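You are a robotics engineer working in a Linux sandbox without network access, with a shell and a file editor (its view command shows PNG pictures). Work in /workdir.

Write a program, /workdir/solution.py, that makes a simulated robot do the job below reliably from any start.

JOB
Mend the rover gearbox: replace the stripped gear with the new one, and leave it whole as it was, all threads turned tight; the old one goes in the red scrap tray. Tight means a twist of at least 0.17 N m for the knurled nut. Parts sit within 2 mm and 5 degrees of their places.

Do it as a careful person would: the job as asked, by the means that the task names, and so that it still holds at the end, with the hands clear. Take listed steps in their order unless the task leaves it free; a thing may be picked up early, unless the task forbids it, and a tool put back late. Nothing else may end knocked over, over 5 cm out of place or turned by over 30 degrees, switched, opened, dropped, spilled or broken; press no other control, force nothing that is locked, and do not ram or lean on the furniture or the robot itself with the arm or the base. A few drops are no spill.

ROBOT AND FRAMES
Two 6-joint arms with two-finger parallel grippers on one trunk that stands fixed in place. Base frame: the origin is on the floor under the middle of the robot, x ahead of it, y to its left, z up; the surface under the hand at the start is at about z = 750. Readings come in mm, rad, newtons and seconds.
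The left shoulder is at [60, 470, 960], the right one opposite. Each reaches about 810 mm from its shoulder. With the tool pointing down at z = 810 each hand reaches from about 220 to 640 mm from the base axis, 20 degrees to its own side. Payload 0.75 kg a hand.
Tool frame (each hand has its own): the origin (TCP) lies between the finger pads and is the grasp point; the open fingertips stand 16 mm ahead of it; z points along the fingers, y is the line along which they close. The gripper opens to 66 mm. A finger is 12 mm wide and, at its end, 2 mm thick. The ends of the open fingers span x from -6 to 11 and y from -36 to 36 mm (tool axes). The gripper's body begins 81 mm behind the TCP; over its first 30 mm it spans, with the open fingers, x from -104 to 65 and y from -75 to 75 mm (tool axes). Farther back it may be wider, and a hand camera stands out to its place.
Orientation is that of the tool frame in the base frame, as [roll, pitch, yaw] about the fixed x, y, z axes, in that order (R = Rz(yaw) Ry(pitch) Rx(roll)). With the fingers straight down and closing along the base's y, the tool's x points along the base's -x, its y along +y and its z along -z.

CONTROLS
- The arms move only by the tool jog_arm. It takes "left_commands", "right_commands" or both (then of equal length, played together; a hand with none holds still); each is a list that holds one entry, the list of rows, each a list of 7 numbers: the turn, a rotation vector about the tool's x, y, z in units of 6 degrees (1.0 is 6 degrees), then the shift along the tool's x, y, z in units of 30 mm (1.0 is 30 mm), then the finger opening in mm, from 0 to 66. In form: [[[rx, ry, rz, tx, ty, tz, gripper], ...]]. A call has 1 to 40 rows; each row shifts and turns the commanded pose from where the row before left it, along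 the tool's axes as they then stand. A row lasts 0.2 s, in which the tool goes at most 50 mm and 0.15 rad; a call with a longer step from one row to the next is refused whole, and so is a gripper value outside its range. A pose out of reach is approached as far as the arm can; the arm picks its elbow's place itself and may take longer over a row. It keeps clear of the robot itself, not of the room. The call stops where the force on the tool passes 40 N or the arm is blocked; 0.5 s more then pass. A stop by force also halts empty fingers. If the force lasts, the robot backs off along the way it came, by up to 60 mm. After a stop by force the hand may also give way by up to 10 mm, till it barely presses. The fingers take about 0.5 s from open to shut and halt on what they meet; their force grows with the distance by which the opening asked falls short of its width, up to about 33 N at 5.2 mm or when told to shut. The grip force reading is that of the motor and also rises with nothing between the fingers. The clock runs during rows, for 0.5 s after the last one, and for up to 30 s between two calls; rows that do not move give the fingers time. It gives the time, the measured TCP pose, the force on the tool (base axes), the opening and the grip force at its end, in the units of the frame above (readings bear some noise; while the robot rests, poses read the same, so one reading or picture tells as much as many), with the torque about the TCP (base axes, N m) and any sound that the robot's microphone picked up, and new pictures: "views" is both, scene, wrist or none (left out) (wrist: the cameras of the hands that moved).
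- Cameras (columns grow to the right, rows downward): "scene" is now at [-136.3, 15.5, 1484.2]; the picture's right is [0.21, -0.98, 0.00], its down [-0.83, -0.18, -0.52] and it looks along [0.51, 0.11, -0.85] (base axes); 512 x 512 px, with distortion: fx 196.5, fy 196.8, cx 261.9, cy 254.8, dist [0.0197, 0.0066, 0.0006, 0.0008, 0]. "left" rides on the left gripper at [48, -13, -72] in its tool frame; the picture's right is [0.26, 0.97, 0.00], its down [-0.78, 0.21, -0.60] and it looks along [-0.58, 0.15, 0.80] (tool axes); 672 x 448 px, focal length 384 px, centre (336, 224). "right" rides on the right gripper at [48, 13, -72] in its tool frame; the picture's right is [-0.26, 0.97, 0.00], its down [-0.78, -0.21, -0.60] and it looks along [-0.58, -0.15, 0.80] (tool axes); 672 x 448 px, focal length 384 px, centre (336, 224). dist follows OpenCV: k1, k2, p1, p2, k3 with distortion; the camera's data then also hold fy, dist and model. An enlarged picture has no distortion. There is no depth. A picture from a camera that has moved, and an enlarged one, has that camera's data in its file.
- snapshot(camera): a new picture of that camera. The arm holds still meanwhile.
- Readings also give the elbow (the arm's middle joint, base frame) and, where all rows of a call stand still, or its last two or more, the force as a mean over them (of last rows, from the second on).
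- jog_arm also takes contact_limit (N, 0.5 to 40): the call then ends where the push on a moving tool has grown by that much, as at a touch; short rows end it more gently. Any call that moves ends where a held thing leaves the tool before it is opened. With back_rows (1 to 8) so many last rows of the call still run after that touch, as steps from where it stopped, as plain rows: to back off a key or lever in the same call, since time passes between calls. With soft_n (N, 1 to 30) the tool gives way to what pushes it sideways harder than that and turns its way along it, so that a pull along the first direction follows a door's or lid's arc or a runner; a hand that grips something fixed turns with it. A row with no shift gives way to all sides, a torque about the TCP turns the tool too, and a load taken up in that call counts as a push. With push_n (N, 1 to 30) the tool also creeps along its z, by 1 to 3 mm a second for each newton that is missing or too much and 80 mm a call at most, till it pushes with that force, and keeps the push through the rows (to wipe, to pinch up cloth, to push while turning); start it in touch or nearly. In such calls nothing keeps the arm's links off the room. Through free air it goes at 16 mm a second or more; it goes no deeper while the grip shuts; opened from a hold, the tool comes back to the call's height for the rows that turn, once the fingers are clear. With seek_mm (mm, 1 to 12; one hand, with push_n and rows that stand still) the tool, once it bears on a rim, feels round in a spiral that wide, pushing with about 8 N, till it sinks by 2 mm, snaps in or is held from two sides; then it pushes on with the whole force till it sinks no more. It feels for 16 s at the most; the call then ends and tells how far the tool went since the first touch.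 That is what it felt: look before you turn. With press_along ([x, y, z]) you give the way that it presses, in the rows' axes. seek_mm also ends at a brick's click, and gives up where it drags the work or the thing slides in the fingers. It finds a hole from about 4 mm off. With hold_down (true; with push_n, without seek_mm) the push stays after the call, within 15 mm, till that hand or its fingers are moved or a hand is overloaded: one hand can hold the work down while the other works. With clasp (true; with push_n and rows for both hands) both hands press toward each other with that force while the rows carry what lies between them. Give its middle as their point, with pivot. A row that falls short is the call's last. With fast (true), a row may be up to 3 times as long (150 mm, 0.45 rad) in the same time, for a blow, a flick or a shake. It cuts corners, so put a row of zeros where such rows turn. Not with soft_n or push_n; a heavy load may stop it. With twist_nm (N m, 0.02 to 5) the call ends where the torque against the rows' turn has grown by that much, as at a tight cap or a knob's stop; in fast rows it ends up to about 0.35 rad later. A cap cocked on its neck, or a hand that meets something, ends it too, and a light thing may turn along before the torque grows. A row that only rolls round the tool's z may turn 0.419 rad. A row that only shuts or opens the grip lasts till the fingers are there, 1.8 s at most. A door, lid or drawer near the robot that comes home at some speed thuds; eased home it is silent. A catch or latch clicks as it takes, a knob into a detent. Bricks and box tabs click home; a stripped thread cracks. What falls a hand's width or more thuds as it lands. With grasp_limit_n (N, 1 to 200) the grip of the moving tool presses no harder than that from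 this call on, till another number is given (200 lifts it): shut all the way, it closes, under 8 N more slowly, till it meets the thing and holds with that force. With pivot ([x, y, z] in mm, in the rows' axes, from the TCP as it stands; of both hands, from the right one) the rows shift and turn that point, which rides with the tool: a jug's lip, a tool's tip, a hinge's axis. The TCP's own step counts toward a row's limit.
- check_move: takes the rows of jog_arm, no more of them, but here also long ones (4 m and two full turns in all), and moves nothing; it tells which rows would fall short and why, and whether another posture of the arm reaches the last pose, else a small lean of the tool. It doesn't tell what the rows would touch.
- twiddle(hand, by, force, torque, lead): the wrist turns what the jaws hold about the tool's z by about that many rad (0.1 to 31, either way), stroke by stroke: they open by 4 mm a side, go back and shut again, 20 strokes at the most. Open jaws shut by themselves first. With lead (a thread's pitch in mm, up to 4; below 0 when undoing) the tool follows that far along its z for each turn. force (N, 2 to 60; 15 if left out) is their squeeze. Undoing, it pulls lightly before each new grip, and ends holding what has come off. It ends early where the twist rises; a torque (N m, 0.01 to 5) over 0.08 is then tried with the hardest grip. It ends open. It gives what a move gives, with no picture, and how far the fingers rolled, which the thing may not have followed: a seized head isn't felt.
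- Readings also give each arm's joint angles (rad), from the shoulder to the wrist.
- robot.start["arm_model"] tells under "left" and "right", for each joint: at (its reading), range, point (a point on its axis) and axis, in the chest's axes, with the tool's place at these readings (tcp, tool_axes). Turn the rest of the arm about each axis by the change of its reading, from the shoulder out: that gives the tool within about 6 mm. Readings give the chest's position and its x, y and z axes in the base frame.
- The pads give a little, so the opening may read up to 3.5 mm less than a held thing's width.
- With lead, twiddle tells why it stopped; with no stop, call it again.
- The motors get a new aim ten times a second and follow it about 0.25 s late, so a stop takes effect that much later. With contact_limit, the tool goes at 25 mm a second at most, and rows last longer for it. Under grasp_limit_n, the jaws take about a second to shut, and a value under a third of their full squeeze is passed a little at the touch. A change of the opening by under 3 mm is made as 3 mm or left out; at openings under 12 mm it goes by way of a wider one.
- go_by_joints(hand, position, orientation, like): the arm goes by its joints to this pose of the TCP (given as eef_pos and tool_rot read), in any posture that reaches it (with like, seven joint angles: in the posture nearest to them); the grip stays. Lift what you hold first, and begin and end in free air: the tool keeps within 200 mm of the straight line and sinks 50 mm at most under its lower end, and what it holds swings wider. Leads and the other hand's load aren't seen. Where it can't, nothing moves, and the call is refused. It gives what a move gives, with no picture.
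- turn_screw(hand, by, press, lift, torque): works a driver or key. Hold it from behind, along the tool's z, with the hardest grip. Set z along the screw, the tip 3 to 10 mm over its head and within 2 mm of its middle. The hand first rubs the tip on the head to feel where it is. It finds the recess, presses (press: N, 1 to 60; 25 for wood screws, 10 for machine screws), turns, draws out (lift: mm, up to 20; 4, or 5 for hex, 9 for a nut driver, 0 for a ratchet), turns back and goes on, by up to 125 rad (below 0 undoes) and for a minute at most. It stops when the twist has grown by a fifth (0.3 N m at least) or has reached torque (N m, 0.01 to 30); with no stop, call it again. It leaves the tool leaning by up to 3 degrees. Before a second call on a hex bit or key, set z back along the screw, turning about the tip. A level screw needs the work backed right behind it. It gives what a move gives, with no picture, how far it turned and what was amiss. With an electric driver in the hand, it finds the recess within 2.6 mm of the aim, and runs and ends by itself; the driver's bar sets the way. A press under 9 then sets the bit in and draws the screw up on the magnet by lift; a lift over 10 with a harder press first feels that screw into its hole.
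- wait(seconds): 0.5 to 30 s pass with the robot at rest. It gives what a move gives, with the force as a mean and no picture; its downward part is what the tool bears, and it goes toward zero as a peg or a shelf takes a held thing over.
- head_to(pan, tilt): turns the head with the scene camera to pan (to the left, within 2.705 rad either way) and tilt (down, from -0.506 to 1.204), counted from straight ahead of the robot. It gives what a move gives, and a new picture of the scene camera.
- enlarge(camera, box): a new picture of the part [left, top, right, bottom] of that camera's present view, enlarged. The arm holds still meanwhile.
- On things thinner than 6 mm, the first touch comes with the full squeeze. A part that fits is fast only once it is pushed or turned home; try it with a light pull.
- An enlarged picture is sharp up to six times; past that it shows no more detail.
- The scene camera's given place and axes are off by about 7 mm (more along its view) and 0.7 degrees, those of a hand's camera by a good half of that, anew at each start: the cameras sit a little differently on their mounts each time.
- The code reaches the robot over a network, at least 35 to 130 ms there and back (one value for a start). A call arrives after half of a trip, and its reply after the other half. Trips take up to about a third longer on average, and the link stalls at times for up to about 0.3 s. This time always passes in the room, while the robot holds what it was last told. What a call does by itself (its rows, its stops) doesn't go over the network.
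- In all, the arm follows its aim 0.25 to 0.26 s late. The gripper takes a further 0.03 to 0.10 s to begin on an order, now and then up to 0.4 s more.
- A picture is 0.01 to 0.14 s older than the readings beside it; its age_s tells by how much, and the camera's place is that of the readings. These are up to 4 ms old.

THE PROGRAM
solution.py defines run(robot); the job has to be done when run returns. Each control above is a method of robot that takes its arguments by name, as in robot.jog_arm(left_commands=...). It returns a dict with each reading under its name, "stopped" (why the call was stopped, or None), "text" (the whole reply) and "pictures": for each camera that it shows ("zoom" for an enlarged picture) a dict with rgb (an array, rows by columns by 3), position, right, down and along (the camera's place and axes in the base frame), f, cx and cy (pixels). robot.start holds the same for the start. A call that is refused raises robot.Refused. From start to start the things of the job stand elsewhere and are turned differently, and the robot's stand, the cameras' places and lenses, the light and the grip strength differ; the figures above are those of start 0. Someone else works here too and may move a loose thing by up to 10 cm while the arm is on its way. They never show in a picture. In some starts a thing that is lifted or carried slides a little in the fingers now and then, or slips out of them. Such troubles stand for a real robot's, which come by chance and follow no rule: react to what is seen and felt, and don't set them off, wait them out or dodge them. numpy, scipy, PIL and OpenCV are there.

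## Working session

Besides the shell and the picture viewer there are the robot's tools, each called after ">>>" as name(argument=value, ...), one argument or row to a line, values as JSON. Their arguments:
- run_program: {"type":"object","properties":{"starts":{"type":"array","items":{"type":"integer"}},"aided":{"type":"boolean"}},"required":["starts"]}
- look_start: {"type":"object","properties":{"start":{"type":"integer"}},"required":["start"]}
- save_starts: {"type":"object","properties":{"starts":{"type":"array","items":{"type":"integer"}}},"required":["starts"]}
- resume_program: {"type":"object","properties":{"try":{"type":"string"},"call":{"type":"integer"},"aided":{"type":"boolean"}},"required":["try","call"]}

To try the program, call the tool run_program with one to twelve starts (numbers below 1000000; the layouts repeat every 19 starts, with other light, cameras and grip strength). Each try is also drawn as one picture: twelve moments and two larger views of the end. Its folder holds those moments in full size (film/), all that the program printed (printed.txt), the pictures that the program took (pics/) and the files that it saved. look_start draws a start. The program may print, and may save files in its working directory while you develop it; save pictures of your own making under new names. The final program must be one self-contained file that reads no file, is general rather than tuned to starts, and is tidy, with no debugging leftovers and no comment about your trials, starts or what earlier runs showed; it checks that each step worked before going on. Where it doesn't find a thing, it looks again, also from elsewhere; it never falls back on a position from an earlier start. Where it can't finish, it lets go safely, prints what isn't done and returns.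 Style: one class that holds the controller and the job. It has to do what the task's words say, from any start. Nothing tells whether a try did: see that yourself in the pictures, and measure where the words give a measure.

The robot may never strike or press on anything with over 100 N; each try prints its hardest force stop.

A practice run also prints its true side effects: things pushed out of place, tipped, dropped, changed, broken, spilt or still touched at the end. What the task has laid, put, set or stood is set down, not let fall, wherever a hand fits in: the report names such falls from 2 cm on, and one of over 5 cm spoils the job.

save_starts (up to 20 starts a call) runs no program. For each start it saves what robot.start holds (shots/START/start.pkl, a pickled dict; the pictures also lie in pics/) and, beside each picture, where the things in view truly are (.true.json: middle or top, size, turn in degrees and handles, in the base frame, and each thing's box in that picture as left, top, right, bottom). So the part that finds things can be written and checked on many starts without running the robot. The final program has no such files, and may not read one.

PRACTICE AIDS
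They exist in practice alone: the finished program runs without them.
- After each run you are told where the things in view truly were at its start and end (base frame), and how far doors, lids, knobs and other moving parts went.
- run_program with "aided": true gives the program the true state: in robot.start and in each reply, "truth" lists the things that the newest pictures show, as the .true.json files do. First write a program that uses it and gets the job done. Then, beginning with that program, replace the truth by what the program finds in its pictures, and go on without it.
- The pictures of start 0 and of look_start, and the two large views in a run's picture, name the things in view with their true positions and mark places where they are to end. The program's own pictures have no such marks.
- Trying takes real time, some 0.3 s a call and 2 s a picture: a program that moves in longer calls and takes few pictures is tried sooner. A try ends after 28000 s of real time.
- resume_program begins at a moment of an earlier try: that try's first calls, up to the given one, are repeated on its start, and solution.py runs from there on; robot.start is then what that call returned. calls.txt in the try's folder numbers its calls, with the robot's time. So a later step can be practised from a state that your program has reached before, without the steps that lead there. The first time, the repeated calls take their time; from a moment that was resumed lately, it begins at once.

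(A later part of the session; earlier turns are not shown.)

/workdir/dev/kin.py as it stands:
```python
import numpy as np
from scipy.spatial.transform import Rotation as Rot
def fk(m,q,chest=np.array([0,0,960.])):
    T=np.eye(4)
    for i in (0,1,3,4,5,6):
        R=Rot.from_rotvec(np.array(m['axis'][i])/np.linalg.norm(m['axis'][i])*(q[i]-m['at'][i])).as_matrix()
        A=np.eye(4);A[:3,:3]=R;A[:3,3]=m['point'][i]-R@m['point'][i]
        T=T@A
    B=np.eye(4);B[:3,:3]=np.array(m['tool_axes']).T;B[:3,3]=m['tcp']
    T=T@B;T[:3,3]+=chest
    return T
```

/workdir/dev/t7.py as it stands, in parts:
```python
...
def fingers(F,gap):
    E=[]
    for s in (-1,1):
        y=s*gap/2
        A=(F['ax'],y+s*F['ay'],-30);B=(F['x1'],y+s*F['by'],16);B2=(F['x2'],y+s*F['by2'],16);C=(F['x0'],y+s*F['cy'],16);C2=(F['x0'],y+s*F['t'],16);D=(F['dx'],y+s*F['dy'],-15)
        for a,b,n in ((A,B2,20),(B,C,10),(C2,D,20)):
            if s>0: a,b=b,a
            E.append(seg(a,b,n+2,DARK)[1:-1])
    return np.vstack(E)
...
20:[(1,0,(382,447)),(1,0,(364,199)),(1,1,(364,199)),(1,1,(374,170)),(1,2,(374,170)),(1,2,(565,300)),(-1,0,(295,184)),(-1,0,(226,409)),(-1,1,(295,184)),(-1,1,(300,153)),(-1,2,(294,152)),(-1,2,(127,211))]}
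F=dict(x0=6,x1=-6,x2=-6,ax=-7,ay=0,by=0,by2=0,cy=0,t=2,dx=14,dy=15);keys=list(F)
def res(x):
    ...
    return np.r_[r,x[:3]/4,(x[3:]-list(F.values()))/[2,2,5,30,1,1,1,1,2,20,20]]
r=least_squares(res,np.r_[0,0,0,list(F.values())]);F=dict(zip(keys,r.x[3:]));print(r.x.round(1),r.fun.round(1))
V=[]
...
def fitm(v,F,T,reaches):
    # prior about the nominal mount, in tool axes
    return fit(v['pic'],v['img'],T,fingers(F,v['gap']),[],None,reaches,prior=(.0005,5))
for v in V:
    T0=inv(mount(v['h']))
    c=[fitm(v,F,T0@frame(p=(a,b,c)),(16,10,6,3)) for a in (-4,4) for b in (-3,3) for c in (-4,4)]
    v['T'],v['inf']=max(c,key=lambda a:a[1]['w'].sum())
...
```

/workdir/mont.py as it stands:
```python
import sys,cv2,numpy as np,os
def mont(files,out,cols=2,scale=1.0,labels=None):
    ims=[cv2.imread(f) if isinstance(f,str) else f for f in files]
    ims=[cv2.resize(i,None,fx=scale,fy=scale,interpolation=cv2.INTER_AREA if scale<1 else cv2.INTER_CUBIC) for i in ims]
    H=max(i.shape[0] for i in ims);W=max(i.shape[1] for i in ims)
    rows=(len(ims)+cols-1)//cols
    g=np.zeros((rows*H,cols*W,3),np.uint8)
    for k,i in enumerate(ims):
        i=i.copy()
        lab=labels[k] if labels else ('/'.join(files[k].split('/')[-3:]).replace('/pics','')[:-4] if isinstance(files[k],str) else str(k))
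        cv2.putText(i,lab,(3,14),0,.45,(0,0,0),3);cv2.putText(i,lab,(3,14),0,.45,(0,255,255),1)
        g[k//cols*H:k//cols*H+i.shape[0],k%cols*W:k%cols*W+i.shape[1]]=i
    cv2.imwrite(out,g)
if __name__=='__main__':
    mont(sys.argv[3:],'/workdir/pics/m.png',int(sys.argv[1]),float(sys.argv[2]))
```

View /workdir/pics/m.png

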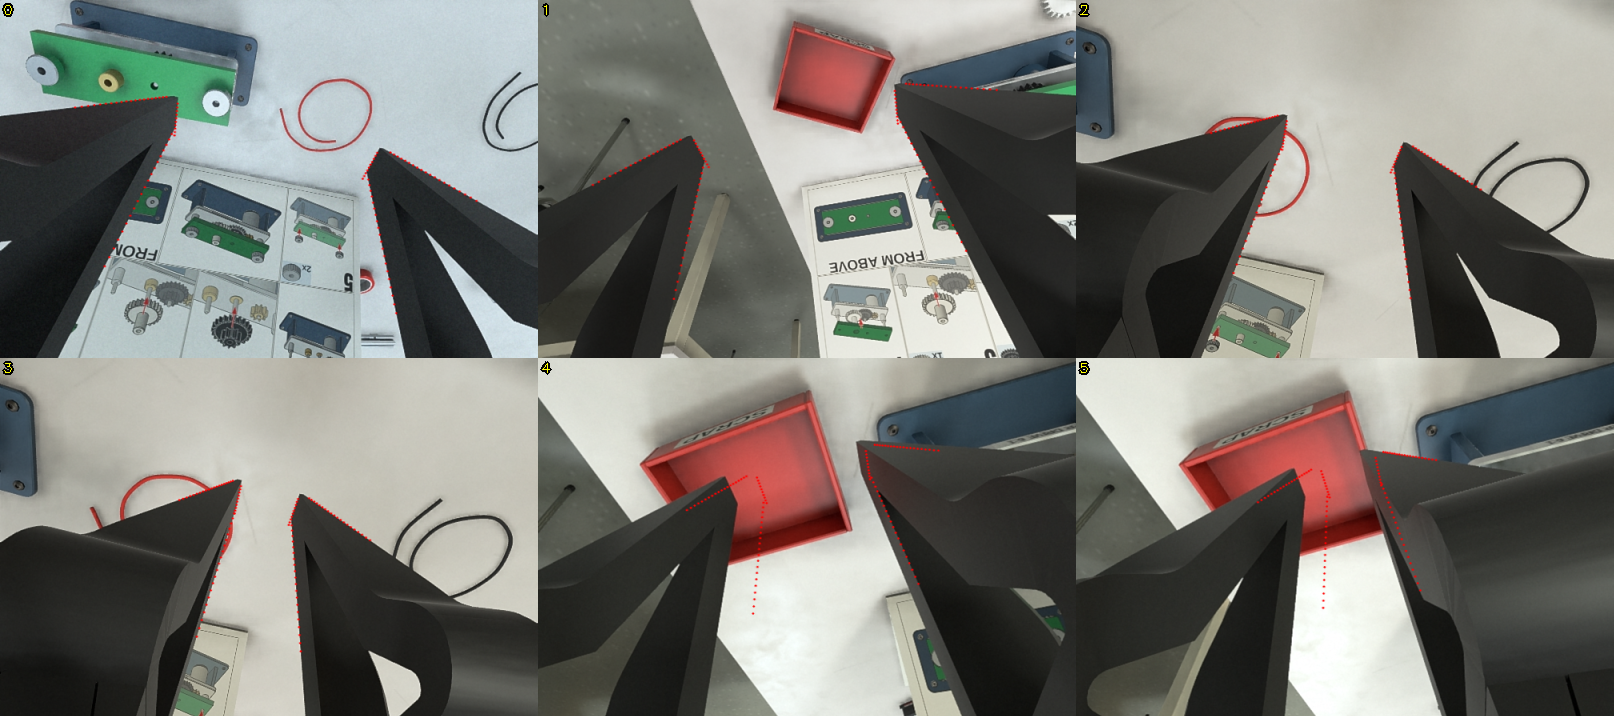

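```bash
cd /workdir; python3 - <<'E'
s=open('dev/t7.py').read()
s=s.replace("B=(F['x1'],y+s*F['by'],16);B2=(F['x2'],y+s*F['by2'],16);C=(F['x0'],y+s*F['cy'],16)","B=B2=(F['x1'],y+s*F['by'],F['bz']);C=(F['x0'],y+s*F['cy'],16)")
s=s.replace("F=dict(x0=6,x1=-6,x2=-6,ax=-7,ay=0,by=0,by2=0,cy=0,t=2,dx=14,dy=15)","F=dict(x0=8.8,x1=-1,bz=16,ax=-17.7,ay=4.6,by=0,cy=0,t=2,dx=15.1,dy=15.3)")
s=s.replace("r=least_squares(res,np.r_[0,0,0,list(F.values())]);F=dict(zip(keys,r.x[3:]));print(r.x.round(1),r.fun.round(1))","")
s=s.replace("for a in (-4,4) for b in (-3,3) for c in (-4,4)]","for a in (-7,0,7) for b in (-6,0,6) for c in (-7,0,7)]").replace("prior=(.0005,5)","prior=(.0005,10)")
open('dev/t7.py','w').write(s)
E
time python3 dev/t7.py | tail -9
```

```text
{'x0': 8.96, 'x1': -0.7, 'bz': 15.68, 'ax': -17.51, 'ay': 4.69, 'by': -0.06, 'cy': 0.08, 't': 2.06, 'dx': 15.3, 'dy': 15.39}
(1, 'left') [ 0.05  1.17  0.27 -0.88 -1.86 15.7   0.71]
(1, 'right') [ 0.04 -0.14  0.24 -6.58  1.73  3.06  0.9 ]
(4, 'left') [ 0.27  0.39  0.02  1.23 -0.51 -7.37  0.83]
(4, 'right') [-0.18  0.08  0.09 -5.25 -4.46  7.72  0.83]
(8, 'left') [-0.11  0.2  -0.01 -0.59 -1.29 -3.46  0.93]
(8, 'right') [-0.07 -0.29  0.19 -2.56 -0.83 -1.41  0.86]
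{'x0': 8.97, 'x1': -0.69, 'bz': 15.68, 'ax': -17.5, 'ay': 4.69, 'by': -0.06, 'cy': 0.08, 't': 2.06, 'dx': 15.31, 'dy': 15.39}
[-0.03  0.08  0.01 -0.02 -0.02  1.12  0.83] [0.23 0.37 0.23 3.41 2.58 4.76 0.13] [0.44 0.45 0.58 0.69 0.71 0.72 0.72 0.74 0.75 0.78 0.8  0.81 0.82 0.83 0.83 0.86 0.86 0.86 0.89 0.89 0.9  0.9  0.91 0.91 0.91 0.91 0.92 0.93 0.93 0.93 0.93 0.94 0.94 0.94 0.94 0.94 0.95 0.95]
real	0m10.944s
user	0m10.753s
sys	0m0.379s
```

```bash
cd /workdir; cat > dev/exp1.py <<'E'
import numpy as np, cv2, pickle, os
from scipy.spatial.transform import Rotation as Rot
np.set_printoptions(suppress=True,linewidth=200)
def frame(R=np.eye(3),p=(0,0,0)):
    T=np.eye(4);T[:3,:3]=R;T[:3,3]=p;return T
def inv(T): return frame(T[:3,:3].T,-T[:3,:3].T@T[:3,3])
def rotvec(R): return cv2.Rodrigues(np.ascontiguousarray(R[:3,:3]))[0].ravel()
def rotm(v): return cv2.Rodrigues(np.array(v,float))[0]
K=[0,1,3,4,5,6]
class J:
    def __init__(s,r):
        s.r=r;s.o=r.start;s.M=r.start['arm_model'];s.cmd={h:s.tool(h) for h in ('left','right')};s.qc={h:s.q(h) for h in s.cmd}
    def tool(s,h): return frame(Rot.from_euler('xyz',s.o[h+'_tool_rot']).as_matrix(),s.o[h+'_eef_pos'])
    def q(s,h): return s.ik(h,s.tool(h),np.array(s.o[h+'_joint angles'])[K])
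    def fk(s,h,q):
        m=s.M[h];T=frame(p=s.r.start['chest position']);ax=[];pt=[]
        for k,i in enumerate(K):
            a=np.array(m['axis'][i]);a/=np.linalg.norm(a);p=np.array(m['point'][i])
            ax.append(T[:3,:3]@a);pt.append(T[:3,:3]@p+T[:3,3])
            R=rotm(a*(q[k]-m['at'][i]));T=T@frame(R,p-R@p)
        T=T@frame(Rot.from_matrix(np.array(m['tool_axes']).T).as_matrix(),m['tcp']);ax=np.array(ax)
        return T,np.c_[ax,np.cross(ax,T[:3,3]-pt)].T
    def ik(s,h,G,q):
        for i in range(30):
            T,Jm=s.fk(h,q);e=np.r_[rotvec(G[:3,:3]@T[:3,:3].T),G[:3,3]-T[:3,3]]
            d=np.linalg.solve(Jm,e);q=q+d/max(1,np.abs(d).max()/.2)
            if np.abs(d).max()<1e-6: break
        return q
    def goq(s,h,q,n,still=0):
        rows=[]
        for k in range(n):
            T=s.fk(h,s.qc[h]+(q-s.qc[h])*(k+1)/n)[0];D=inv(s.cmd[h])@T;s.cmd[h]=T
            rows.append([*map(float,rotvec(D)/np.radians(6)),*map(float,D[:3,3]/30),66])
        s.qc[h]=q
        s.o=s.r.jog_arm(**{h+'_commands':[rows+[[0,0,0,0,0,0,66]]*still]})
        return s.qc[h]-s.q(h)
def down(yaw=0,pitch=0):
    return (Rot.from_euler('z',yaw,degrees=True)*Rot.from_euler('y',pitch,degrees=True)).as_matrix()@np.diag([-1.,1,-1])
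def run(robot):
    j=J(robot);out=[]
    print(os.getcwd(),os.path.exists('/workdir/dev/kin.py'))
    for h,sg in (('left',1),('right',-1)):
        for P,yaw in (([420,sg*60,920],-60*sg),([300,sg*250,900],0)):
            q0=j.ik(h,frame(down(yaw),P),j.q(h));e=j.goq(h,q0,16);print(h,P,(e*1000).round(1))
            for a in (6,12,18,24,20,16,12,8,4,0,-6,-12,-18,-24,-20,-16,-12,-8,-4,0,6):
                e=j.goq(h,q0+a*.001*np.array([1,-1,1,1,1,1]),1)
                out.append((h,P,a,e,j.q(h),j.o[h+'_ft_force'],j.o[h+'_wrist_torque'],j.fk(h,j.q(h))[1]))
    pickle.dump(out,open('log.pkl','wb'))
E
cp dev/exp1.py solution.py
```

```text
(no output)
```

>>> run_program(
  starts=[0,5,11],
)

```text
start 0: the program ran to its end; ended at 82 s after 88 calls; force stops 0; side effects: none; picture: runs/006_start0/film.png
truly, at the start (base frame, mm): double gear middle [420.0, 110.0, 827.0], turned -90.0 degrees; new gear middle [372.0, -147.0, 767.0], turned -156.0 degrees; gearbox cover middle [420.0, 95.0, 844.0], turned -90.0 degrees; knurled nut middle [420.0, 167.0, 856.0], turned -90.0 degrees; knurled nut middle [420.0, 23.0, 856.0], turned -90.0 degrees; stripped gear middle [422.0, 75.0, 844.0], turned -90.0 degrees; red scrap tray top [300.0, -9.0, 754.0], turned 9.0 degrees; scrap tray middle [300.0, -9.0, 765.0], turned 9.0 degrees; red jumper lead middle [461.0, 297.0, 752.0]; leaflet middle [656.0, 168.0, 883.0], turned -92.0 degrees; black jumper lead middle [405.0, 540.0, 752.0]
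truly, at the end (base frame, mm): double gear middle [420.0, 110.0, 827.0], turned -90.0 degrees; new gear middle [372.0, -147.0, 767.0], turned -156.0 degrees; gearbox cover middle [420.0, 95.0, 844.0], turned -90.0 degrees; knurled nut middle [420.0, 167.0, 856.0], turned -90.0 degrees; knurled nut middle [420.0, 23.0, 856.0], turned -90.0 degrees; stripped gear middle [422.0, 75.0, 844.0], turned -90.0 degrees; red scrap tray top [300.0, -9.0, 754.0], turned 9.0 degrees; red jumper lead middle [461.0, 297.0, 752.0]; scrap tray middle [300.0, -9.0, 765.0], turned 9.0 degrees; black jumper lead middle [405.0, 540.0, 752.0]; leaflet middle [656.0, 168.0, 883.0], turned -92.0 degrees
/workdir/runs/006_start0 True
left [420, 60, 920] [ 4.3  1.1  0.4  3.1 -9.  -6.5]
left [300, 250, 900] [-4.2 -8.4  7.6  2.9  2.6  4.8]
right [420, -60, 920] [ -5.    5.2  -7.8  -0.3  -4.6 -10.6]
right [300, -250, 900] [-2.5 -8.2 10.5 -3.7 -3.5 12. ]

start 5: the program ran to its end; ended at 81 s after 88 calls; force stops 0; side effects: none; picture: runs/006_start5/film.png
truly, at the start (base frame, mm): double gear middle [370.0, 60.0, 827.0], turned -90.0 degrees; new gear middle [296.0, 89.0, 767.0], turned 129.0 degrees; gearbox cover middle [370.0, 45.0, 844.0], turned -90.0 degrees; knurled nut middle [370.0, 117.0, 856.0], turned -90.0 degrees; knurled nut middle [370.0, -27.0, 856.0], turned -90.0 degrees; stripped gear middle [372.0, 25.0, 844.0], turned -90.0 degrees; red scrap tray top [266.0, -95.0, 754.0], turned -103.0 degrees; scrap tray middle [266.0, -95.0, 765.0], turned -103.0 degrees; red jumper lead middle [411.0, 247.0, 752.0]; leaflet middle [622.0, 12.0, 883.0], turned -92.0 degrees
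truly, at the end (base frame, mm): double gear middle [370.0, 60.0, 827.0], turned -90.0 degrees; new gear middle [296.0, 89.0, 767.0], turned 129.0 degrees; gearbox cover middle [370.0, 45.0, 844.0], turned -90.0 degrees; knurled nut middle [370.0, 117.0, 856.0], turned -90.0 degrees; knurled nut middle [370.0, -27.0, 856.0], turned -90.0 degrees; stripped gear middle [372.0, 25.0, 844.0], turned -90.0 degrees; red scrap tray top [266.0, -95.0, 754.0], turned -103.0 degrees; red jumper lead middle [411.0, 247.0, 752.0]; scrap tray middle [266.0, -95.0, 765.0], turned -103.0 degrees; black jumper lead middle [355.0, 490.0, 752.0]; leaflet middle [622.0, 12.0, 883.0], turned -92.0 degrees
/workdir/runs/006_start5 True
left [420, 60, 920] [ -4.3   7.9 -12.   -3.4   2.5  -7.7]
left [300, 250, 900] [ 1.2 -8.2  7.7 -8.6 -2.4 14.3]
right [420, -60, 920] [-6.   3.3 -2.3 -0.6 -6.2 -9.5]
right [300, -250, 900] [ 4.8 -7.8  3.  -7.3  6.3 17.3]

start 11: the program ran to its end; ended at 82 s after 88 calls; force stops 0; side effects: none; picture: runs/006_start11/film.png
truly, at the start (base frame, mm): double gear middle [420.0, 110.0, 827.0], turned -90.0 degrees; new gear middle [329.0, 54.0, 767.0], turned -94.0 degrees; gearbox cover middle [420.0, 95.0, 844.0], turned -90.0 degrees; knurled nut middle [420.0, 167.0, 856.0], turned -90.0 degrees; knurled nut middle [420.0, 23.0, 856.0], turned -90.0 degrees; stripped gear middle [422.0, 75.0, 844.0], turned -90.0 degrees; red scrap tray top [457.0, -97.0, 754.0], turned -90.0 degrees; scrap tray middle [457.0, -97.0, 765.0], turned -90.0 degrees; red jumper lead middle [461.0, 297.0, 752.0]; leaflet middle [631.0, 125.0, 883.0], turned -89.0 degrees
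truly, at the end (base frame, mm): double gear middle [420.0, 110.0, 827.0], turned -90.0 degrees; new gear middle [329.0, 54.0, 767.0], turned -94.0 degrees; gearbox cover middle [420.0, 95.0, 844.0], turned -90.0 degrees; knurled nut middle [420.0, 167.0, 856.0], turned -90.0 degrees; knurled nut middle [420.0, 23.0, 856.0], turned -90.0 degrees; stripped gear middle [422.0, 75.0, 844.0], turned -90.0 degrees; red scrap tray top [457.0, -97.0, 754.0], turned -90.0 degrees; red jumper lead middle [461.0, 297.0, 752.0]; scrap tray middle [457.0, -97.0, 765.0], turned -90.0 degrees; black jumper lead middle [405.0, 540.0, 752.0]; leaflet middle [631.0, 125.0, 883.0], turned -89.0 degrees
/workdir/runs/006_start11 True
left [420, 60, 920] [  7.4  -4.1  10.5   1.3 -16.3  -5.2]
left [300, 250, 900] [ -5.1 -10.    6.9   1.4   2.    6.7]
right [420, -60, 920] [-3.1  5.7  4.3 -3.3 -1.5 -6.5]
right [300, -250, 900] [-3.8 -2.9  8.4 -7.3 -2.6 12.6]
```

```bash
cd /workdir; python3 - <<'E'
import pickle,numpy as np
np.set_printoptions(suppress=True,linewidth=200)
for s in (0,5,11):
    O=pickle.load(open(f'runs/006_start{s}/log.pkl','rb'))
    for b in range(4):
        B=O[b*21:(b+1)*21]
        if s==0 and b==0:
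            for o in B:
                tau=-o[7].T@np.r_[o[6],np.array(o[5])/1000]
                print(o[2],(o[3]*1000).round(1),((o[4]-B[0][4])*1000).round(1),tau.round(2))
        sg=np.array([1,-1,1,1,1,1])
        up=(B[2][3]+B[3][3])/2*1000;dn=(B[12][3]+B[13][3])/2*1000
        print(s,B[0][0],B[0][1],'w',((up-dn)/2*sg).round(1),'mid',((up+dn)/2).round(1))
E
```

```text
6 [ 4.9 -6.6 11.1  5.8 -5.6 -0.7] [0. 0. 0. 0. 0. 0.] [ 0.39 -0.13 -0.35  0.19 -0.26  0.02]
12 [  5.  -11.8  13.1   7.1  -9.6   1.6] [ 5.9 -0.8  4.   4.7  9.9  3.7] [-0.22 -0.39 -0.71  0.01 -0.48  0.08]
18 [  6.5 -19.   21.2   2.9 -10.3   3.5] [10.4  0.4  1.9 14.9 16.7  7.8] [0.16 0.53 1.46 0.08 1.19 0.02]
24 [  3.1 -24.6  13.8   5.9  -4.9   0.2] [19.8  0.  15.3 17.8 17.2 17.1] [-0.03  0.39  1.15  0.01  0.95 -0.01]
20 [ -1.2 -18.9   7.    4.2  -9.4  -4.3] [20.1 -1.7 18.1 15.5 17.7 17.6] [-0.25 -0.6  -0.72 -0.15 -0.4  -0.03]
16 [ -4.7 -15.1  10.9   1.  -13.9  -7.8] [19.6 -1.5 10.2 14.7 18.2 17.1] [ 0.38 -0.29 -1.02  0.1  -0.83 -0.02]
12 [ -5.9 -12.    8.7   3.1 -12.7  -9.1] [16.8 -0.6  8.4  8.6 13.  14.4] [ 0.04 -0.54 -0.96 -0.04 -0.68 -0.04]
8 [-5.9 -7.1  6.   4.2 -6.8 -7.3] [12.8 -1.5  7.1  3.5  3.1  8.6] [ 0.62  0.09 -0.09  0.14 -0.17 -0.07]
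4 [ -3.4  -5.8  12.2   0.9 -16.2  -6.8] [ 6.3  1.2 -3.1  2.9  8.6  4.1] [-0.03 -1.16 -2.09  0.   -1.43  0.  ]
0 [ -3.8  -2.    8.   -0.  -14.1  -5.4] [ 2.7  1.4 -3.  -0.2  2.5 -1.3] [-0.18 -0.52 -1.5  -0.14 -1.23 -0.05]
-6 [-4.6  2.1  3.4  1.5 -4.9 -8.7] [ -2.5   3.3  -4.3  -7.7 -12.7  -4. ] [ 0.2  -0.39 -0.95  0.01 -0.76 -0.05]
-12 [ -2.2  -4.1   9.1  -4.4 -11.3  -4.3] [-10.9  15.6 -16.1  -7.9 -12.3 -14.4] [-0.08 -0.67 -1.31 -0.06 -0.98 -0.02]
-18 [-6.3 -0.5  1.9  2.7 -7.9 -7.6] [-12.8  17.9 -14.8 -21.  -21.7 -17.1] [-0.16 -0.44 -1.47 -0.11 -1.25 -0.04]
-24 [ -2.4  -2.9   5.7  -1.9 -12.6  -2.8] [-22.7  26.3 -24.6 -22.4 -23.  -27.9] [ 0.08 -0.59 -1.66 -0.08 -1.37 -0.02]
-20 [ 1.6 -5.8  7.2  3.  -2.   1. ] [-22.7  25.2 -22.2 -23.2 -29.7 -27.7] [0.33 0.18 0.18 0.11 0.12 0.03]
-16 [ 4.  -8.6  9.3  7.7 -0.3  3.4] [-21.1  24.  -20.3 -23.9 -27.4 -26.1] [0.21 0.27 0.39 0.11 0.27 0.05]
-12 [  3.8 -13.9  12.9   4.8 -14.5   4. ] [-16.9  25.3 -19.8 -17.   -9.1 -22.7] [ 0.52 -0.82 -1.47  0.23 -1.03  0.06]
-8 [  3.7 -17.4  13.1   6.2  -4.7   5.1] [-12.8  24.8 -16.  -14.4 -14.9 -19.8] [-0.5   0.13  0.7  -0.08  0.66  0.04]
-4 [  4.  -22.1  18.7   6.9 -10.6   6.7] [ -9.1  25.5 -17.7 -11.2  -5.1 -17.3] [-0.04 -0.05  0.35  0.04  0.39  0.02]
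0 [  5.1 -25.4  15.1   4.4  -3.    6.1] [ -6.2  24.8 -10.   -4.6  -8.6 -12.8] [0.25 0.41 1.63 0.11 1.43 0.02]
6 [  5.3 -24.6   9.2   3.9   3.7   7.8] [-0.4 18.   1.9  1.9 -9.3 -8.5] [0.01 0.34 1.76 0.09 1.59 0.04]
0 left [420, 60, 920] w [ 4.6 10.1  6.8  2.   1.3  3.5] mid [  0.2 -11.7  10.6   2.4  -8.9  -1.7]
0 left [300, 250, 900] w [4.9 8.7 7.1 2.5 3.9 5.1] mid [ 1.4  0.3 -1.2 -2.5  1.5  1.6]
0 right [420, -60, 920] w [ 4.7 13.1  7.5  1.   1.6  8.2] mid [-0.1 -7.7  4.8 -0.7 -4.3 -1.9]
0 right [300, -250, 900] w [4.3 6.9 6.8 3.8 2.4 3.4] mid [ 1.9  4.5 -5.3 -6.   3.9  3.7]
5 left [420, 60, 920] w [ 3.8  8.8  4.7  3.5 -2.2  4.4] mid [ 0.5 -6.7  7.7 -2.  -4.5 -1.9]
5 left [300, 250, 900] w [5.1 8.  7.5 3.9 0.3 3.4] mid [ 0.2  2.2 -1.6 -4.3 -0.1  2.4]
5 right [420, -60, 920] w [ 2.8 13.1  5.1  3.3  1.4  3.3] mid [ 0.8 -4.3 -5.9 -2.3  1.8 -0.3]
5 right [300, -250, 900] w [3.7 7.  4.1 4.  5.8 3.8] mid [ 2.7  1.2 -4.3 -7.5  5.9  8.9]
11 left [420, 60, 920] w [ 3.7  7.  -2.4  3.7  5.8  5.5] mid [  1.1 -16.1  14.9   2.2  -8.9  -0.2]
11 left [300, 250, 900] w [6.3 6.9 5.5 0.9 4.1 7.4] mid [ 0.2  0.8 -2.1  2.5  0.7 -2.3]
11 right [420, -60, 920] w [ 4.6 12.7  4.7  1.   2.1  6.4] mid [ 1.7 -5.9  4.6 -3.3 -3.   1.9]
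11 right [300, -250, 900] w [3.9 8.3 9.6 4.3 2.5 3.2] mid [ 2.1  7.  -4.6 -6.6  4.   5.2]
```

```bash
cd /workdir; sed '/^def run/,$d' dev/exp1.py > solution.py; cat >> solution.py <<'E'
def run(robot):
    j=J(robot);h='left'
    q0=j.ik(h,frame(down(-60),[420,60,920]),j.q(h));e=j.goq(h,q0,16)
    raw=lambda:((np.array(j.o[h+'_joint angles'])[K]-q0)*1000).round().astype(int)
    for v in ([1,0,0,0,0,0],[0,0,0,0,1,0],[1,-1,1,1,1,1]):
        print(v)
        for a in (4,8,12,16,20,24,20,16,12,8,4,0,-4,-8,0):
            e=j.goq(h,q0+a*.001*np.array(v),1);r=raw()
            j.o=robot.wait(seconds=1)
            print(a,r,raw(),((j.q(h)-q0)*1000).round().astype(int),np.round(j.o[h+'_mean force'],1))
E
```

```text
(no output)
```

>>> run_program(
  starts=[0],
)

```text
start 0: the program ran to its end; ended at 111 s after 91 calls; force stops 0; side effects: none; picture: runs/007_start0/film.png
truly, at the start (base frame, mm): double gear middle [420.0, 110.0, 827.0], turned -90.0 degrees; new gear middle [372.0, -147.0, 767.0], turned -156.0 degrees; gearbox cover middle [420.0, 95.0, 844.0], turned -90.0 degrees; knurled nut middle [420.0, 167.0, 856.0], turned -90.0 degrees; knurled nut middle [420.0, 23.0, 856.0], turned -90.0 degrees; stripped gear middle [422.0, 75.0, 844.0], turned -90.0 degrees; red scrap tray top [300.0, -9.0, 754.0], turned 9.0 degrees; scrap tray middle [300.0, -9.0, 765.0], turned 9.0 degrees; red jumper lead middle [461.0, 297.0, 752.0]; leaflet middle [656.0, 168.0, 883.0], turned -92.0 degrees; black jumper lead middle [405.0, 540.0, 752.0]
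truly, at the end (base frame, mm): double gear middle [420.0, 110.0, 827.0], turned -90.0 degrees; new gear middle [372.0, -147.0, 767.0], turned -156.0 degrees; gearbox cover middle [420.0, 95.0, 844.0], turned -90.0 degrees; knurled nut middle [420.0, 167.0, 856.0], turned -90.0 degrees; knurled nut middle [420.0, 23.0, 856.0], turned -90.0 degrees; stripped gear middle [422.0, 75.0, 844.0], turned -90.0 degrees; red scrap tray top [300.0, -9.0, 754.0], turned 9.0 degrees; scrap tray middle [300.0, -9.0, 765.0], turned 9.0 degrees; leaflet middle [656.0, 168.0, 883.0], turned -92.0 degrees; red jumper lead middle [461.0, 297.0, 752.0]; servo middle [823.0, 2.0, 760.0], turned -60.0 degrees
  8 -9 -5 10  1] [ 1.2 -0.8  0.5]
12 [ -2   8 -11  -5  15   3] [ -2   8 -11  -5  15   3] [ -3   9 -10  -4  15   1] [ 0.3 -0.   0.2]
16 [-2  8 -6 -5 13  3] [-2  8 -6 -5 13  3] [-2  9 -6 -5 14  2] [ 1.  -1.3  0.1]
20 [-2  8 -6 -5 24  3] [-2  8 -6 -5 24  3] [-2  8 -5 -4 23  2] [-1.1  1.2 -0.5]
24 [-2  8 -6 -5 24  3] [-2  8 -6 -5 24  3] [-2  8 -6 -4 24  2] [-1.   1.2 -0.4]
20 [-2  8 -7 -5 24  3] [-2  8 -7 -5 24  3] [-2  8 -7 -4 25  2] [-0.5  0.9 -0.3]
16 [-2  8 -7 -5 24  3] [-2  8 -7 -5 24  3] [-1  8 -7 -4 25  3] [-1.   1.5 -0.2]
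12 [-2  8 -7 -5 15  3] [ 0  8 -7 -5 13  3] [-1  9 -9 -5 16  3] [ 1.6 -1.6  0.6]
8 [ 0  8 -7 -5 15  3] [ 0  8 -7 -5 15  3] [-1  9 -9 -5 16  3] [-1.4  1.7 -0.3]
4 [  0   9 -11  -5  18   3] [  0   9 -13  -5  18   4] [ -1   9 -14  -5  20   3] [-3.7  4.6 -1.2]
0 [  0   9 -13  -5   4   4] [  0   9 -11  -5   3   4] [  0  10 -13  -6   4   4] [ 2.3 -2.9  1. ]
-4 [  0   9 -11  -5   3   4] [  0   9 -11  -5   3   4] [  0   9 -12  -6   4   4] [-0.4  0.5  0. ]
-8 [  0   9 -13  -5   8   4] [  0   9 -14  -5   8   4] [  0   9 -13  -4   7   3] [-4.   4.6 -0.9]
0 [  0   9 -14  -5   6   4] [  0   9 -14  -5   6   4] [  0  10 -14  -4   6   3] [ 1.6 -1.8  0.7]
[1, -1, 1, 1, 1, 1]
4 [  0   9 -11   0  18   6] [  0   9 -13   2  20   6] [  1   8 -10   1  17   6] [-3.6  4.4 -1. ]
8 [  3   9 -13   2  18   8] [  3   9 -13   2  18   8] [  4  10 -13   1  19   8] [ 1.7 -2.   0.4]
12 [  9   9 -11   3  18  13] [10  9 -9  3 18 13] [  9  10 -11   4  20  13] [ 3.6 -3.8  0.6]
16 [10  9 -9 12 27 15] [12  9 -7 12 27 15] [11  9 -8 13 27 15] [ 3.6 -4.   0.4]
20 [16  8  0 12 27 18] [16  8  0 12 27 18] [15  8 -1 14 27 16] [ 4.1 -4.3 -0.2]
24 [19  3  8 19 25 20] [19  3 10 19 25 20] [19  2 11 20 25 19] [ 4.9 -5.4  0.1]
20 [19  3  8 19 32 20] [19  1  7 19 32 20] [19  3  5 20 34 20] [-1.8  2.1 -1.5]
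16 [19  1  5 14 31 20] [19  1  3 14 31 20] [19  1  4 14 29 20] [-2.4  3.  -1. ]
12 [17  1  3  9 25 18] [17  1  3  7 24 18] [18  1  3  7 22 17] [-1.1  0.8 -0.2]
8 [10  1  0  7 20 11] [10  1  0  7 20 11] [10  1  1  8 19 10] [-1.5  1.4 -0.4]
4 [ 9  1  0  2  6 10] [ 9  1  0  2  4 10] [ 9  2 -1  3  5  9] [ 0.9 -1.4  0.4]
0 [ 3  1 -6  2  8  4] [ 3  3 -7  2  8  4] [  3   4 -10   3  11   4] [-4.7  5.2 -0.8]
-4 [  0   9 -13  -3  11   1] [  0   9 -14  -3   8   1] [  0   8 -13  -4   7   2] [-2.5  2.4 -0.2]
-8 [ -4  11 -16  -3   6  -1] [ -4  13 -18  -5   6  -1] [ -5  11 -16  -4   4  -3] [-4.6  4.5 -0.8]
0 [ -4  13 -18  -5  10  -1] [ -4  13 -18  -5  11   1] [ -3  12 -18  -5  10   1] [-0.7  1.1 -0.2]
```

```bash
cd /workdir; head -20 $(ls -d runs/*|tail -1)/printed.txt
```

```text
[1, 0, 0, 0, 0, 0]
4 [ 0 -3  3 -3  3  6] [ 0 -1  1 -3  3  6] [-1 -2  0 -2  3  6] [-3.8  4.9 -0.7]
8 [  3   4 -11  -3  11   3] [  5   4 -11  -3   4   3] [  4   4 -10  -4   3   1] [ 0.8 -0.6  0.9]
12 [  5   4 -11  -3   8   3] [  7   4 -11  -3   8   3] [  6   5 -12  -4   8   1] [-2.4  2.9 -0.4]
16 [ 10   4 -11  -3  10   3] [ 10   4 -13  -3  10   3] [ 11   5 -11  -4  10   1] [-2.2  2.7 -0.2]
20 [ 14   6 -13  -2   6   3] [ 14   6 -11  -2   6   3] [14  4 -9 -2  5  2] [ 1.  -1.1  0.7]
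24 [ 19   6 -13  -2  15   3] [ 19   6 -13  -2  15   3] [ 19   6 -14  -1  15   2] [-3.3  4.2 -0.5]
20 [ 19   6 -14  -2  13   3] [ 19   6 -14  -2  13   3] [ 19   5 -12  -1  12   2] [-0.9  1.1  0.4]
16 [ 19   6 -14  -2  13  -1] [ 19   6 -14  -2  13  -1] [ 20   5 -12  -3  12  -2] [-2.6  2.6 -0.2]
12 [ 17   6 -11  -3   4  -1] [ 16   6 -13  -3  11  -1] [ 15   7 -13  -3  13  -2] [-2.9  3.3 -0.6]
8 [ 14   8 -13  -3  11  -1] [ 14   8 -13  -3  11  -1] [ 13   8 -14  -3  13  -2] [-2.3  2.4 -0.3]
4 [  7   8 -13  -2  11  -1] [  5   8 -14  -2  11  -1] [  6   8 -15  -1  12  -3] [-1.7  1.7 -0.2]
0 [  5   8 -13  -2   3  -1] [  3   8 -13  -2   8  -1] [  3   8 -12  -2   7  -2] [-1.6  1.6 -0.4]
-4 [  0   8 -13  -2   8  -1] [  0   8 -13  -2   8  -1] [  0   8 -13  -2   7  -3] [-1.9  1.7 -0.2]
-8 [ -5   8 -13   0   6  -1] [ -5   8 -13   0   6  -1] [ -6   8 -12   0   6  -2] [-0.5  0.1  0.4]
0 [ -4   8 -13  -5   6   1] [ -4   8 -13  -5   6   3] [ -3   8 -11  -6   5   1] [ 1.4 -1.5  0.7]
[0, 0, 0, 0, 1, 0]
4 [ -4   8 -11  -5   6   3] [ -2   8 -11  -5   6   3] [-2  7 -8 -6  3  4] [ 1.  -0.7  0.2]
8 [ -2   8 -11  -5  11   3] [ -2   8 -11  -5  11   3] [-3  8 -9 -5 10  1] [ 1.2 -0.8  0.5]
12 [ -2   8 -11  -5  15   3] [ -2   8 -11  -5  15   3] [ -3   9 -10  -4  15   1] [ 0.3 -0.   0.2]
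```

```bash
cd /workdir; python3 - <<'E'
import pickle,numpy as np
np.set_printoptions(suppress=True,linewidth=200)
O=pickle.load(open(f'runs/006_start0/log.pkl','rb'))
for k in range(21):
    print(O[k][2],*[str(((O[b*21+k][4]-O[b*21][4])*1000).round().astype(int)).ljust(28) for b in (1,2,3)])
E
```

```text
6 [0 0 0 0 0 0]                [0 0 0 0 0 0]                [0 0 0 0 0 0]               
12 [ 3 -6 11  1 -2 12]          [ 2  1 -2  7 11  0]          [ 7 -2  1  1  7 11]         
18 [  8 -10  12   9   9  16]    [ 7  1  5 20 12  2]          [ 10 -12  13  10  14  13]   
24 [ 14 -18  22  19  12  20]    [15  1 10 21 21  9]          [ 13 -17  19  20  16  16]   
20 [ 14 -18  22  17  14  19]    [15  0 12 20 22 10]          [ 13 -18  19  20  19  16]   
16 [ 14 -20  24  13  12  19]    [15  0 12 21 19 11]          [ 12 -17  18  16  16  16]   
12 [ 15 -20  24   6  -2  21]    [10  0 11 17  4  7]          [ 13 -17  18  10  14  15]   
8 [  9 -20  23   3   0  17]    [ 6 -1 10 11  3  6]          [  9 -15  17   6  10  14]   
4 [  1 -15  16   3  -1  10]    [4 0 2 3 1 4]                [  8 -11  10  -1   8  10]   
0 [-1 -9  9 -3 -1  3]          [-2  0 -2  3  2  0]          [-1 -9 10 -1 -3  2]         
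-6 [ -1  -2   4 -16  -9   2]    [ -9   0  -2  -1 -11  -6]    [-7 -3  6 -6 -8  0]         
-12 [-12   2  -1 -16 -20  -9]    [-14  12 -16  -8 -10 -17]    [-14   5  -4  -9  -8 -11]   
-18 [-19   8  -8 -18 -19 -12]    [-17  15 -19 -20 -19 -17]    [-19   9  -9 -18 -20 -19]   
-24 [-23  13 -13 -28 -27 -15]    [-27  19 -20 -19 -27 -23]    [-24  19 -16 -21 -24 -22]   
-20 [-25  13 -13 -26 -28 -18]    [-27  19 -19 -18 -32 -26]    [-24  18 -16 -21 -23 -22]   
-16 [-24  13 -13 -26 -28 -17]    [-26  20 -20 -19 -20 -25]    [-21  19 -16 -21 -23 -21]   
-12 [-19  13 -13 -23 -14 -15]    [-21  19 -19 -18 -20 -21]    [-19  19 -17 -21 -13 -17]   
-8 [-14  14 -13 -23 -14  -6]    [-19  21 -22  -9  -6 -21]    [-15  17 -12 -14 -15 -12]   
-4 [ -8  11  -7 -21 -13   5]    [-12  21 -11 -11 -10 -15]    [-12  15 -12  -6  -6  -7]   
0 [ -7   9  -7 -12  -3   5]    [-12  20 -11   3  -4 -15]    [-4  9 -8 -7 -6  0]         
6 [  1   3   0 -10  -2  10]    [-3 15  0  3 -4 -8]          [ 2  7 -6 -6  2  3]         
```

```bash
cd /workdir; sed '/^def run/,$d' dev/exp1.py > solution.py; cat >> solution.py <<'E'
def run(robot):
    j=J(robot);h='left'
    q0=j.ik(h,frame(down(-60),[420,60,920]),j.q(h));e=j.goq(h,q0,16)
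    raw=lambda:((np.array(j.o[h+'_joint angles'])[K]-q0)*1000).round().astype(int)
    for name,row,n in (('zero',[0,0,0,0,0,0],4),('x',[0,0,0,1/30,0,0],12),('y',[0,0,0,0,1/30,0],10),('rz',[0,0,.03,0,0,0],12),('ry',[0,.02,0,0,0,0],14)):
        print(name)
        for i in range(n):
            j.o=robot.jog_arm(left_commands=[[row+[66]]])
            print(raw(),np.round(j.o[h+'_ft_force']).astype(int),j.o[h+'_eef_pos'],j.o[h+'_tool_rot'])
E
```

```text
(no output)
```

>>> run_program(
  starts=[0],
)

```text
start 0: the program ran to its end; ended at 45 s after 53 calls; force stops 0; side effects: none; picture: runs/008_start0/film.png
truly, at the start (base frame, mm): double gear middle [420.0, 110.0, 827.0], turned -90.0 degrees; new gear middle [372.0, -147.0, 767.0], turned -156.0 degrees; gearbox cover middle [420.0, 95.0, 844.0], turned -90.0 degrees; knurled nut middle [420.0, 167.0, 856.0], turned -90.0 degrees; knurled nut middle [420.0, 23.0, 856.0], turned -90.0 degrees; stripped gear middle [422.0, 75.0, 844.0], turned -90.0 degrees; red scrap tray top [300.0, -9.0, 754.0], turned 9.0 degrees; scrap tray middle [300.0, -9.0, 765.0], turned 9.0 degrees; red jumper lead middle [461.0, 297.0, 752.0]; leaflet middle [656.0, 168.0, 883.0], turned -92.0 degrees; black jumper lead middle [405.0, 540.0, 752.0]
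truly, at the end (base frame, mm): double gear middle [420.0, 110.0, 827.0], turned -90.0 degrees; new gear middle [372.0, -147.0, 767.0], turned -156.0 degrees; gearbox cover middle [420.0, 95.0, 844.0], turned -90.0 degrees; knurled nut middle [420.0, 167.0, 856.0], turned -90.0 degrees; knurled nut middle [420.0, 23.0, 856.0], turned -90.0 degrees; stripped gear middle [422.0, 75.0, 844.0], turned -90.0 degrees; red scrap tray top [300.0, -9.0, 754.0], turned 9.0 degrees; scrap tray middle [300.0, -9.0, 765.0], turned 9.0 degrees; leaflet middle [656.0, 168.0, 883.0], turned -92.0 degrees; red jumper lead middle [461.0, 297.0, 752.0]; servo middle [823.0, 2.0, 760.0], turned -60.0 degrees
 -8] [ 1 -1  0] [417.6, 72.3, 910.4] [-3.142, -0.017, 2.096]
[-10 -31  89  -3 -39 -10] [ 2 -2 -1] [418.1, 72.7, 910.6] [-3.141, -0.018, 2.095]
[-12 -31  89  -3 -39 -11] [ 1 -3 -1] [418.6, 73.2, 910.9] [-3.141, -0.018, 2.095]
[-16 -31  89  -3 -39 -15] [ 1 -1 -2] [419.3, 74.1, 910.9] [-3.141, -0.018, 2.095]
[-16 -32  87  -3 -37 -15] [-2  1 -2] [419.4, 74.2, 911.1] [-3.141, -0.018, 2.095]
rz
[-16 -32  87  -3 -37 -15] [-1  0 -2] [419.5, 74.2, 911.4] [-3.141, -0.018, 2.095]
[-17 -32  85  -3 -34 -25] [-2  2 -1] [419.8, 74.9, 911.8] [-3.14, -0.019, 2.086]
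[-17 -32  85  -3 -34 -25] [-2  2 -1] [419.9, 74.9, 912.1] [-3.14, -0.017, 2.086]
[-17 -32  85  -3 -34 -25] [-2  2 -2] [420.0, 74.8, 912.3] [-3.14, -0.017, 2.086]
[-17 -32  78  -3 -30 -36] [-2  3 -1] [420.7, 74.5, 914.2] [-3.141, -0.016, 2.077]
[-17 -32  78  -3 -30 -36] [-1  1  0] [420.8, 74.5, 914.4] [-3.141, -0.014, 2.077]
[-17 -32  78  -3 -30 -36] [-1  1  0] [420.9, 74.5, 914.5] [-3.141, -0.014, 2.077]
[-17 -32  78  -3 -36 -45] [ 1 -1  0] [421.4, 73.8, 914.5] [-3.142, -0.011, 2.066]
[-17 -32  78  -3 -36 -45] [ 0 -2  0] [421.5, 73.8, 914.5] [-3.142, -0.011, 2.066]
[-17 -32  78  -3 -36 -45] [ 0 -1 -1] [421.5, 73.8, 914.6] [-3.142, -0.011, 2.066]
[-17 -32  78  -3 -32 -53] [0 2 0] [421.3, 74.3, 914.7] [-3.142, -0.012, 2.06]
[-17 -32  76  -3 -32 -53] [-1  0 -1] [421.3, 74.3, 914.8] [-3.142, -0.012, 2.06]
ry
[-17 -32  76  -3 -32 -53] [-2  2 -1] [421.4, 74.3, 914.9] [-3.142, -0.012, 2.06]
[-17 -32  76  -3 -32 -53] [-2  1 -1] [421.7, 74.3, 915.1] [-3.142, -0.012, 2.06]
[-19 -32  76  -3 -32 -53] [ 2 -1 -1] [421.8, 74.3, 915.1] [-3.142, -0.012, 2.06]
[-19 -32  76  -3 -32 -53] [ 1 -1 -1] [421.8, 74.3, 915.2] [-3.142, -0.012, 2.06]
[-19 -32  62  -3  -9 -53] [-3  4  0] [420.9, 75.4, 919.1] [-3.14, -0.019, 2.06]
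[-19 -32  62  -3 -11 -53] [-2  3 -1] [421.2, 75.3, 919.1] [-3.141, -0.019, 2.06]
[-19 -32  62  -3 -11 -53] [-3  2 -1] [421.3, 75.3, 919.2] [-3.141, -0.019, 2.06]
[-19 -32  62  -3 -11 -53] [-3  4  0] [421.4, 75.2, 919.3] [-3.141, -0.019, 2.06]
[-19 -32  57  -9  -4 -53] [-5  6 -1] [421.8, 75.9, 920.7] [3.138, -0.021, 2.058]
[-19 -29  48  -9   4 -53] [-4  4 -1] [421.7, 76.1, 920.6] [3.14, -0.026, 2.057]
[-19 -25  45  -9   6 -53] [-6  6 -2] [422.0, 75.8, 920.4] [3.14, -0.028, 2.058]
[-19 -25  45  -9   6 -53] [-5  5 -1] [422.1, 75.8, 920.4] [3.14, -0.026, 2.058]
[-19 -25  45  -9   6 -53] [-3  5 -1] [422.2, 75.7, 920.5] [3.14, -0.026, 2.059]
[-19 -22  40  -9  15 -53] [-4  5 -1] [421.7, 76.0, 919.9] [3.141, -0.033, 2.059]
```

```bash
cd /workdir; head -32 $(ls -d runs/*|tail -1)/printed.txt
```

```text
zero
[-4 -3  3 -3  3  6] [-4  6 -1] [421.3, 62.2, 920.7] [3.14, -0.004, 2.103]
[-4 -3  1 -3  3  6] [-3  5  0] [421.3, 62.1, 920.7] [3.14, -0.002, 2.103]
[-4 -1  1 -3  3  6] [-4  4 -1] [421.3, 62.0, 920.8] [3.14, -0.002, 2.103]
[-4 -1  1 -3  3  6] [-4  4 -1] [421.4, 61.9, 920.8] [3.14, -0.002, 2.103]
x
[-4 -1  0 -3  3  6] [-4  4  1] [421.4, 61.8, 920.8] [3.14, -0.002, 2.103]
[-4 -1  1 -3 -4  6] [ 2 -2  2] [422.2, 61.1, 920.0] [3.138, 0.003, 2.103]
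[-4 -1 12 -3 -8  6] [ 2 -4  1] [420.9, 62.4, 917.3] [3.14, -0.004, 2.103]
[ -4  -1  22  -3 -11   4] [ 4 -4  1] [420.1, 63.3, 914.2] [3.14, -0.009, 2.101]
[ -4  -1  26  -3 -13   4] [ 5 -5  0] [419.7, 63.7, 913.1] [3.141, -0.01, 2.101]
[ -4  -3  34  -3 -16   4] [ 4 -6  0] [418.9, 64.5, 911.2] [-3.141, -0.016, 2.101]
[ -4 -10  50  -3 -25   4] [ 4 -5  0] [417.8, 65.8, 909.9] [-3.141, -0.016, 2.101]
[ -4 -11  54  -3 -27   4] [ 5 -6  0] [417.5, 66.2, 909.9] [-3.141, -0.016, 2.101]
[ -4 -15  62  -3 -32   4] [ 5 -6 -1] [416.8, 66.8, 909.2] [-3.141, -0.016, 2.101]
[ -4 -22  73  -3 -36   4] [ 5 -6  1] [416.0, 67.9, 909.8] [3.141, -0.015, 2.1]
[ -4 -27  85  -3 -43   4] [ 5 -6  0] [415.2, 69.1, 909.5] [3.141, -0.015, 2.1]
[ -4 -29  87  -3 -43   3] [ 4 -6 -1] [415.1, 69.2, 909.6] [3.141, -0.015, 2.1]
y
[ -4 -29  87  -3 -43   1] [ 2 -4 -1] [415.0, 69.3, 909.7] [3.141, -0.015, 2.098]
[ -4 -29  87  -3 -43  -1] [ 4 -5  0] [415.2, 69.6, 909.8] [3.142, -0.016, 2.096]
[ -4 -29  89  -3 -43  -1] [ 4 -5  0] [415.3, 69.4, 909.8] [3.142, -0.016, 2.096]
[ -5 -31  89  -3 -43  -4] [ 3 -4 -1] [416.0, 70.6, 909.9] [3.142, -0.016, 2.096]
[ -7 -31  89  -3 -39  -6] [ 1 -1 -1] [416.1, 71.3, 910.1] [-3.141, -0.019, 2.096]
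[-10 -31  89  -3 -39  -8] [ 1 -1  0] [417.6, 72.3, 910.4] [-3.142, -0.017, 2.096]
[-10 -31  89  -3 -39 -10] [ 2 -2 -1] [418.1, 72.7, 910.6] [-3.141, -0.018, 2.095]
[-12 -31  89  -3 -39 -11] [ 1 -3 -1] [418.6, 73.2, 910.9] [-3.141, -0.018, 2.095]
[-16 -31  89  -3 -39 -15] [ 1 -1 -2] [419.3, 74.1, 910.9] [-3.141, -0.018, 2.095]
[-16 -32  87  -3 -37 -15] [-2  1 -2] [419.4, 74.2, 911.1] [-3.141, -0.018, 2.095]
rz
[-16 -32  87  -3 -37 -15] [-1  0 -2] [419.5, 74.2, 911.4] [-3.141, -0.018, 2.095]
[-17 -32  85  -3 -34 -25] [-2  2 -1] [419.8, 74.9, 911.8] [-3.14, -0.019, 2.086]
```

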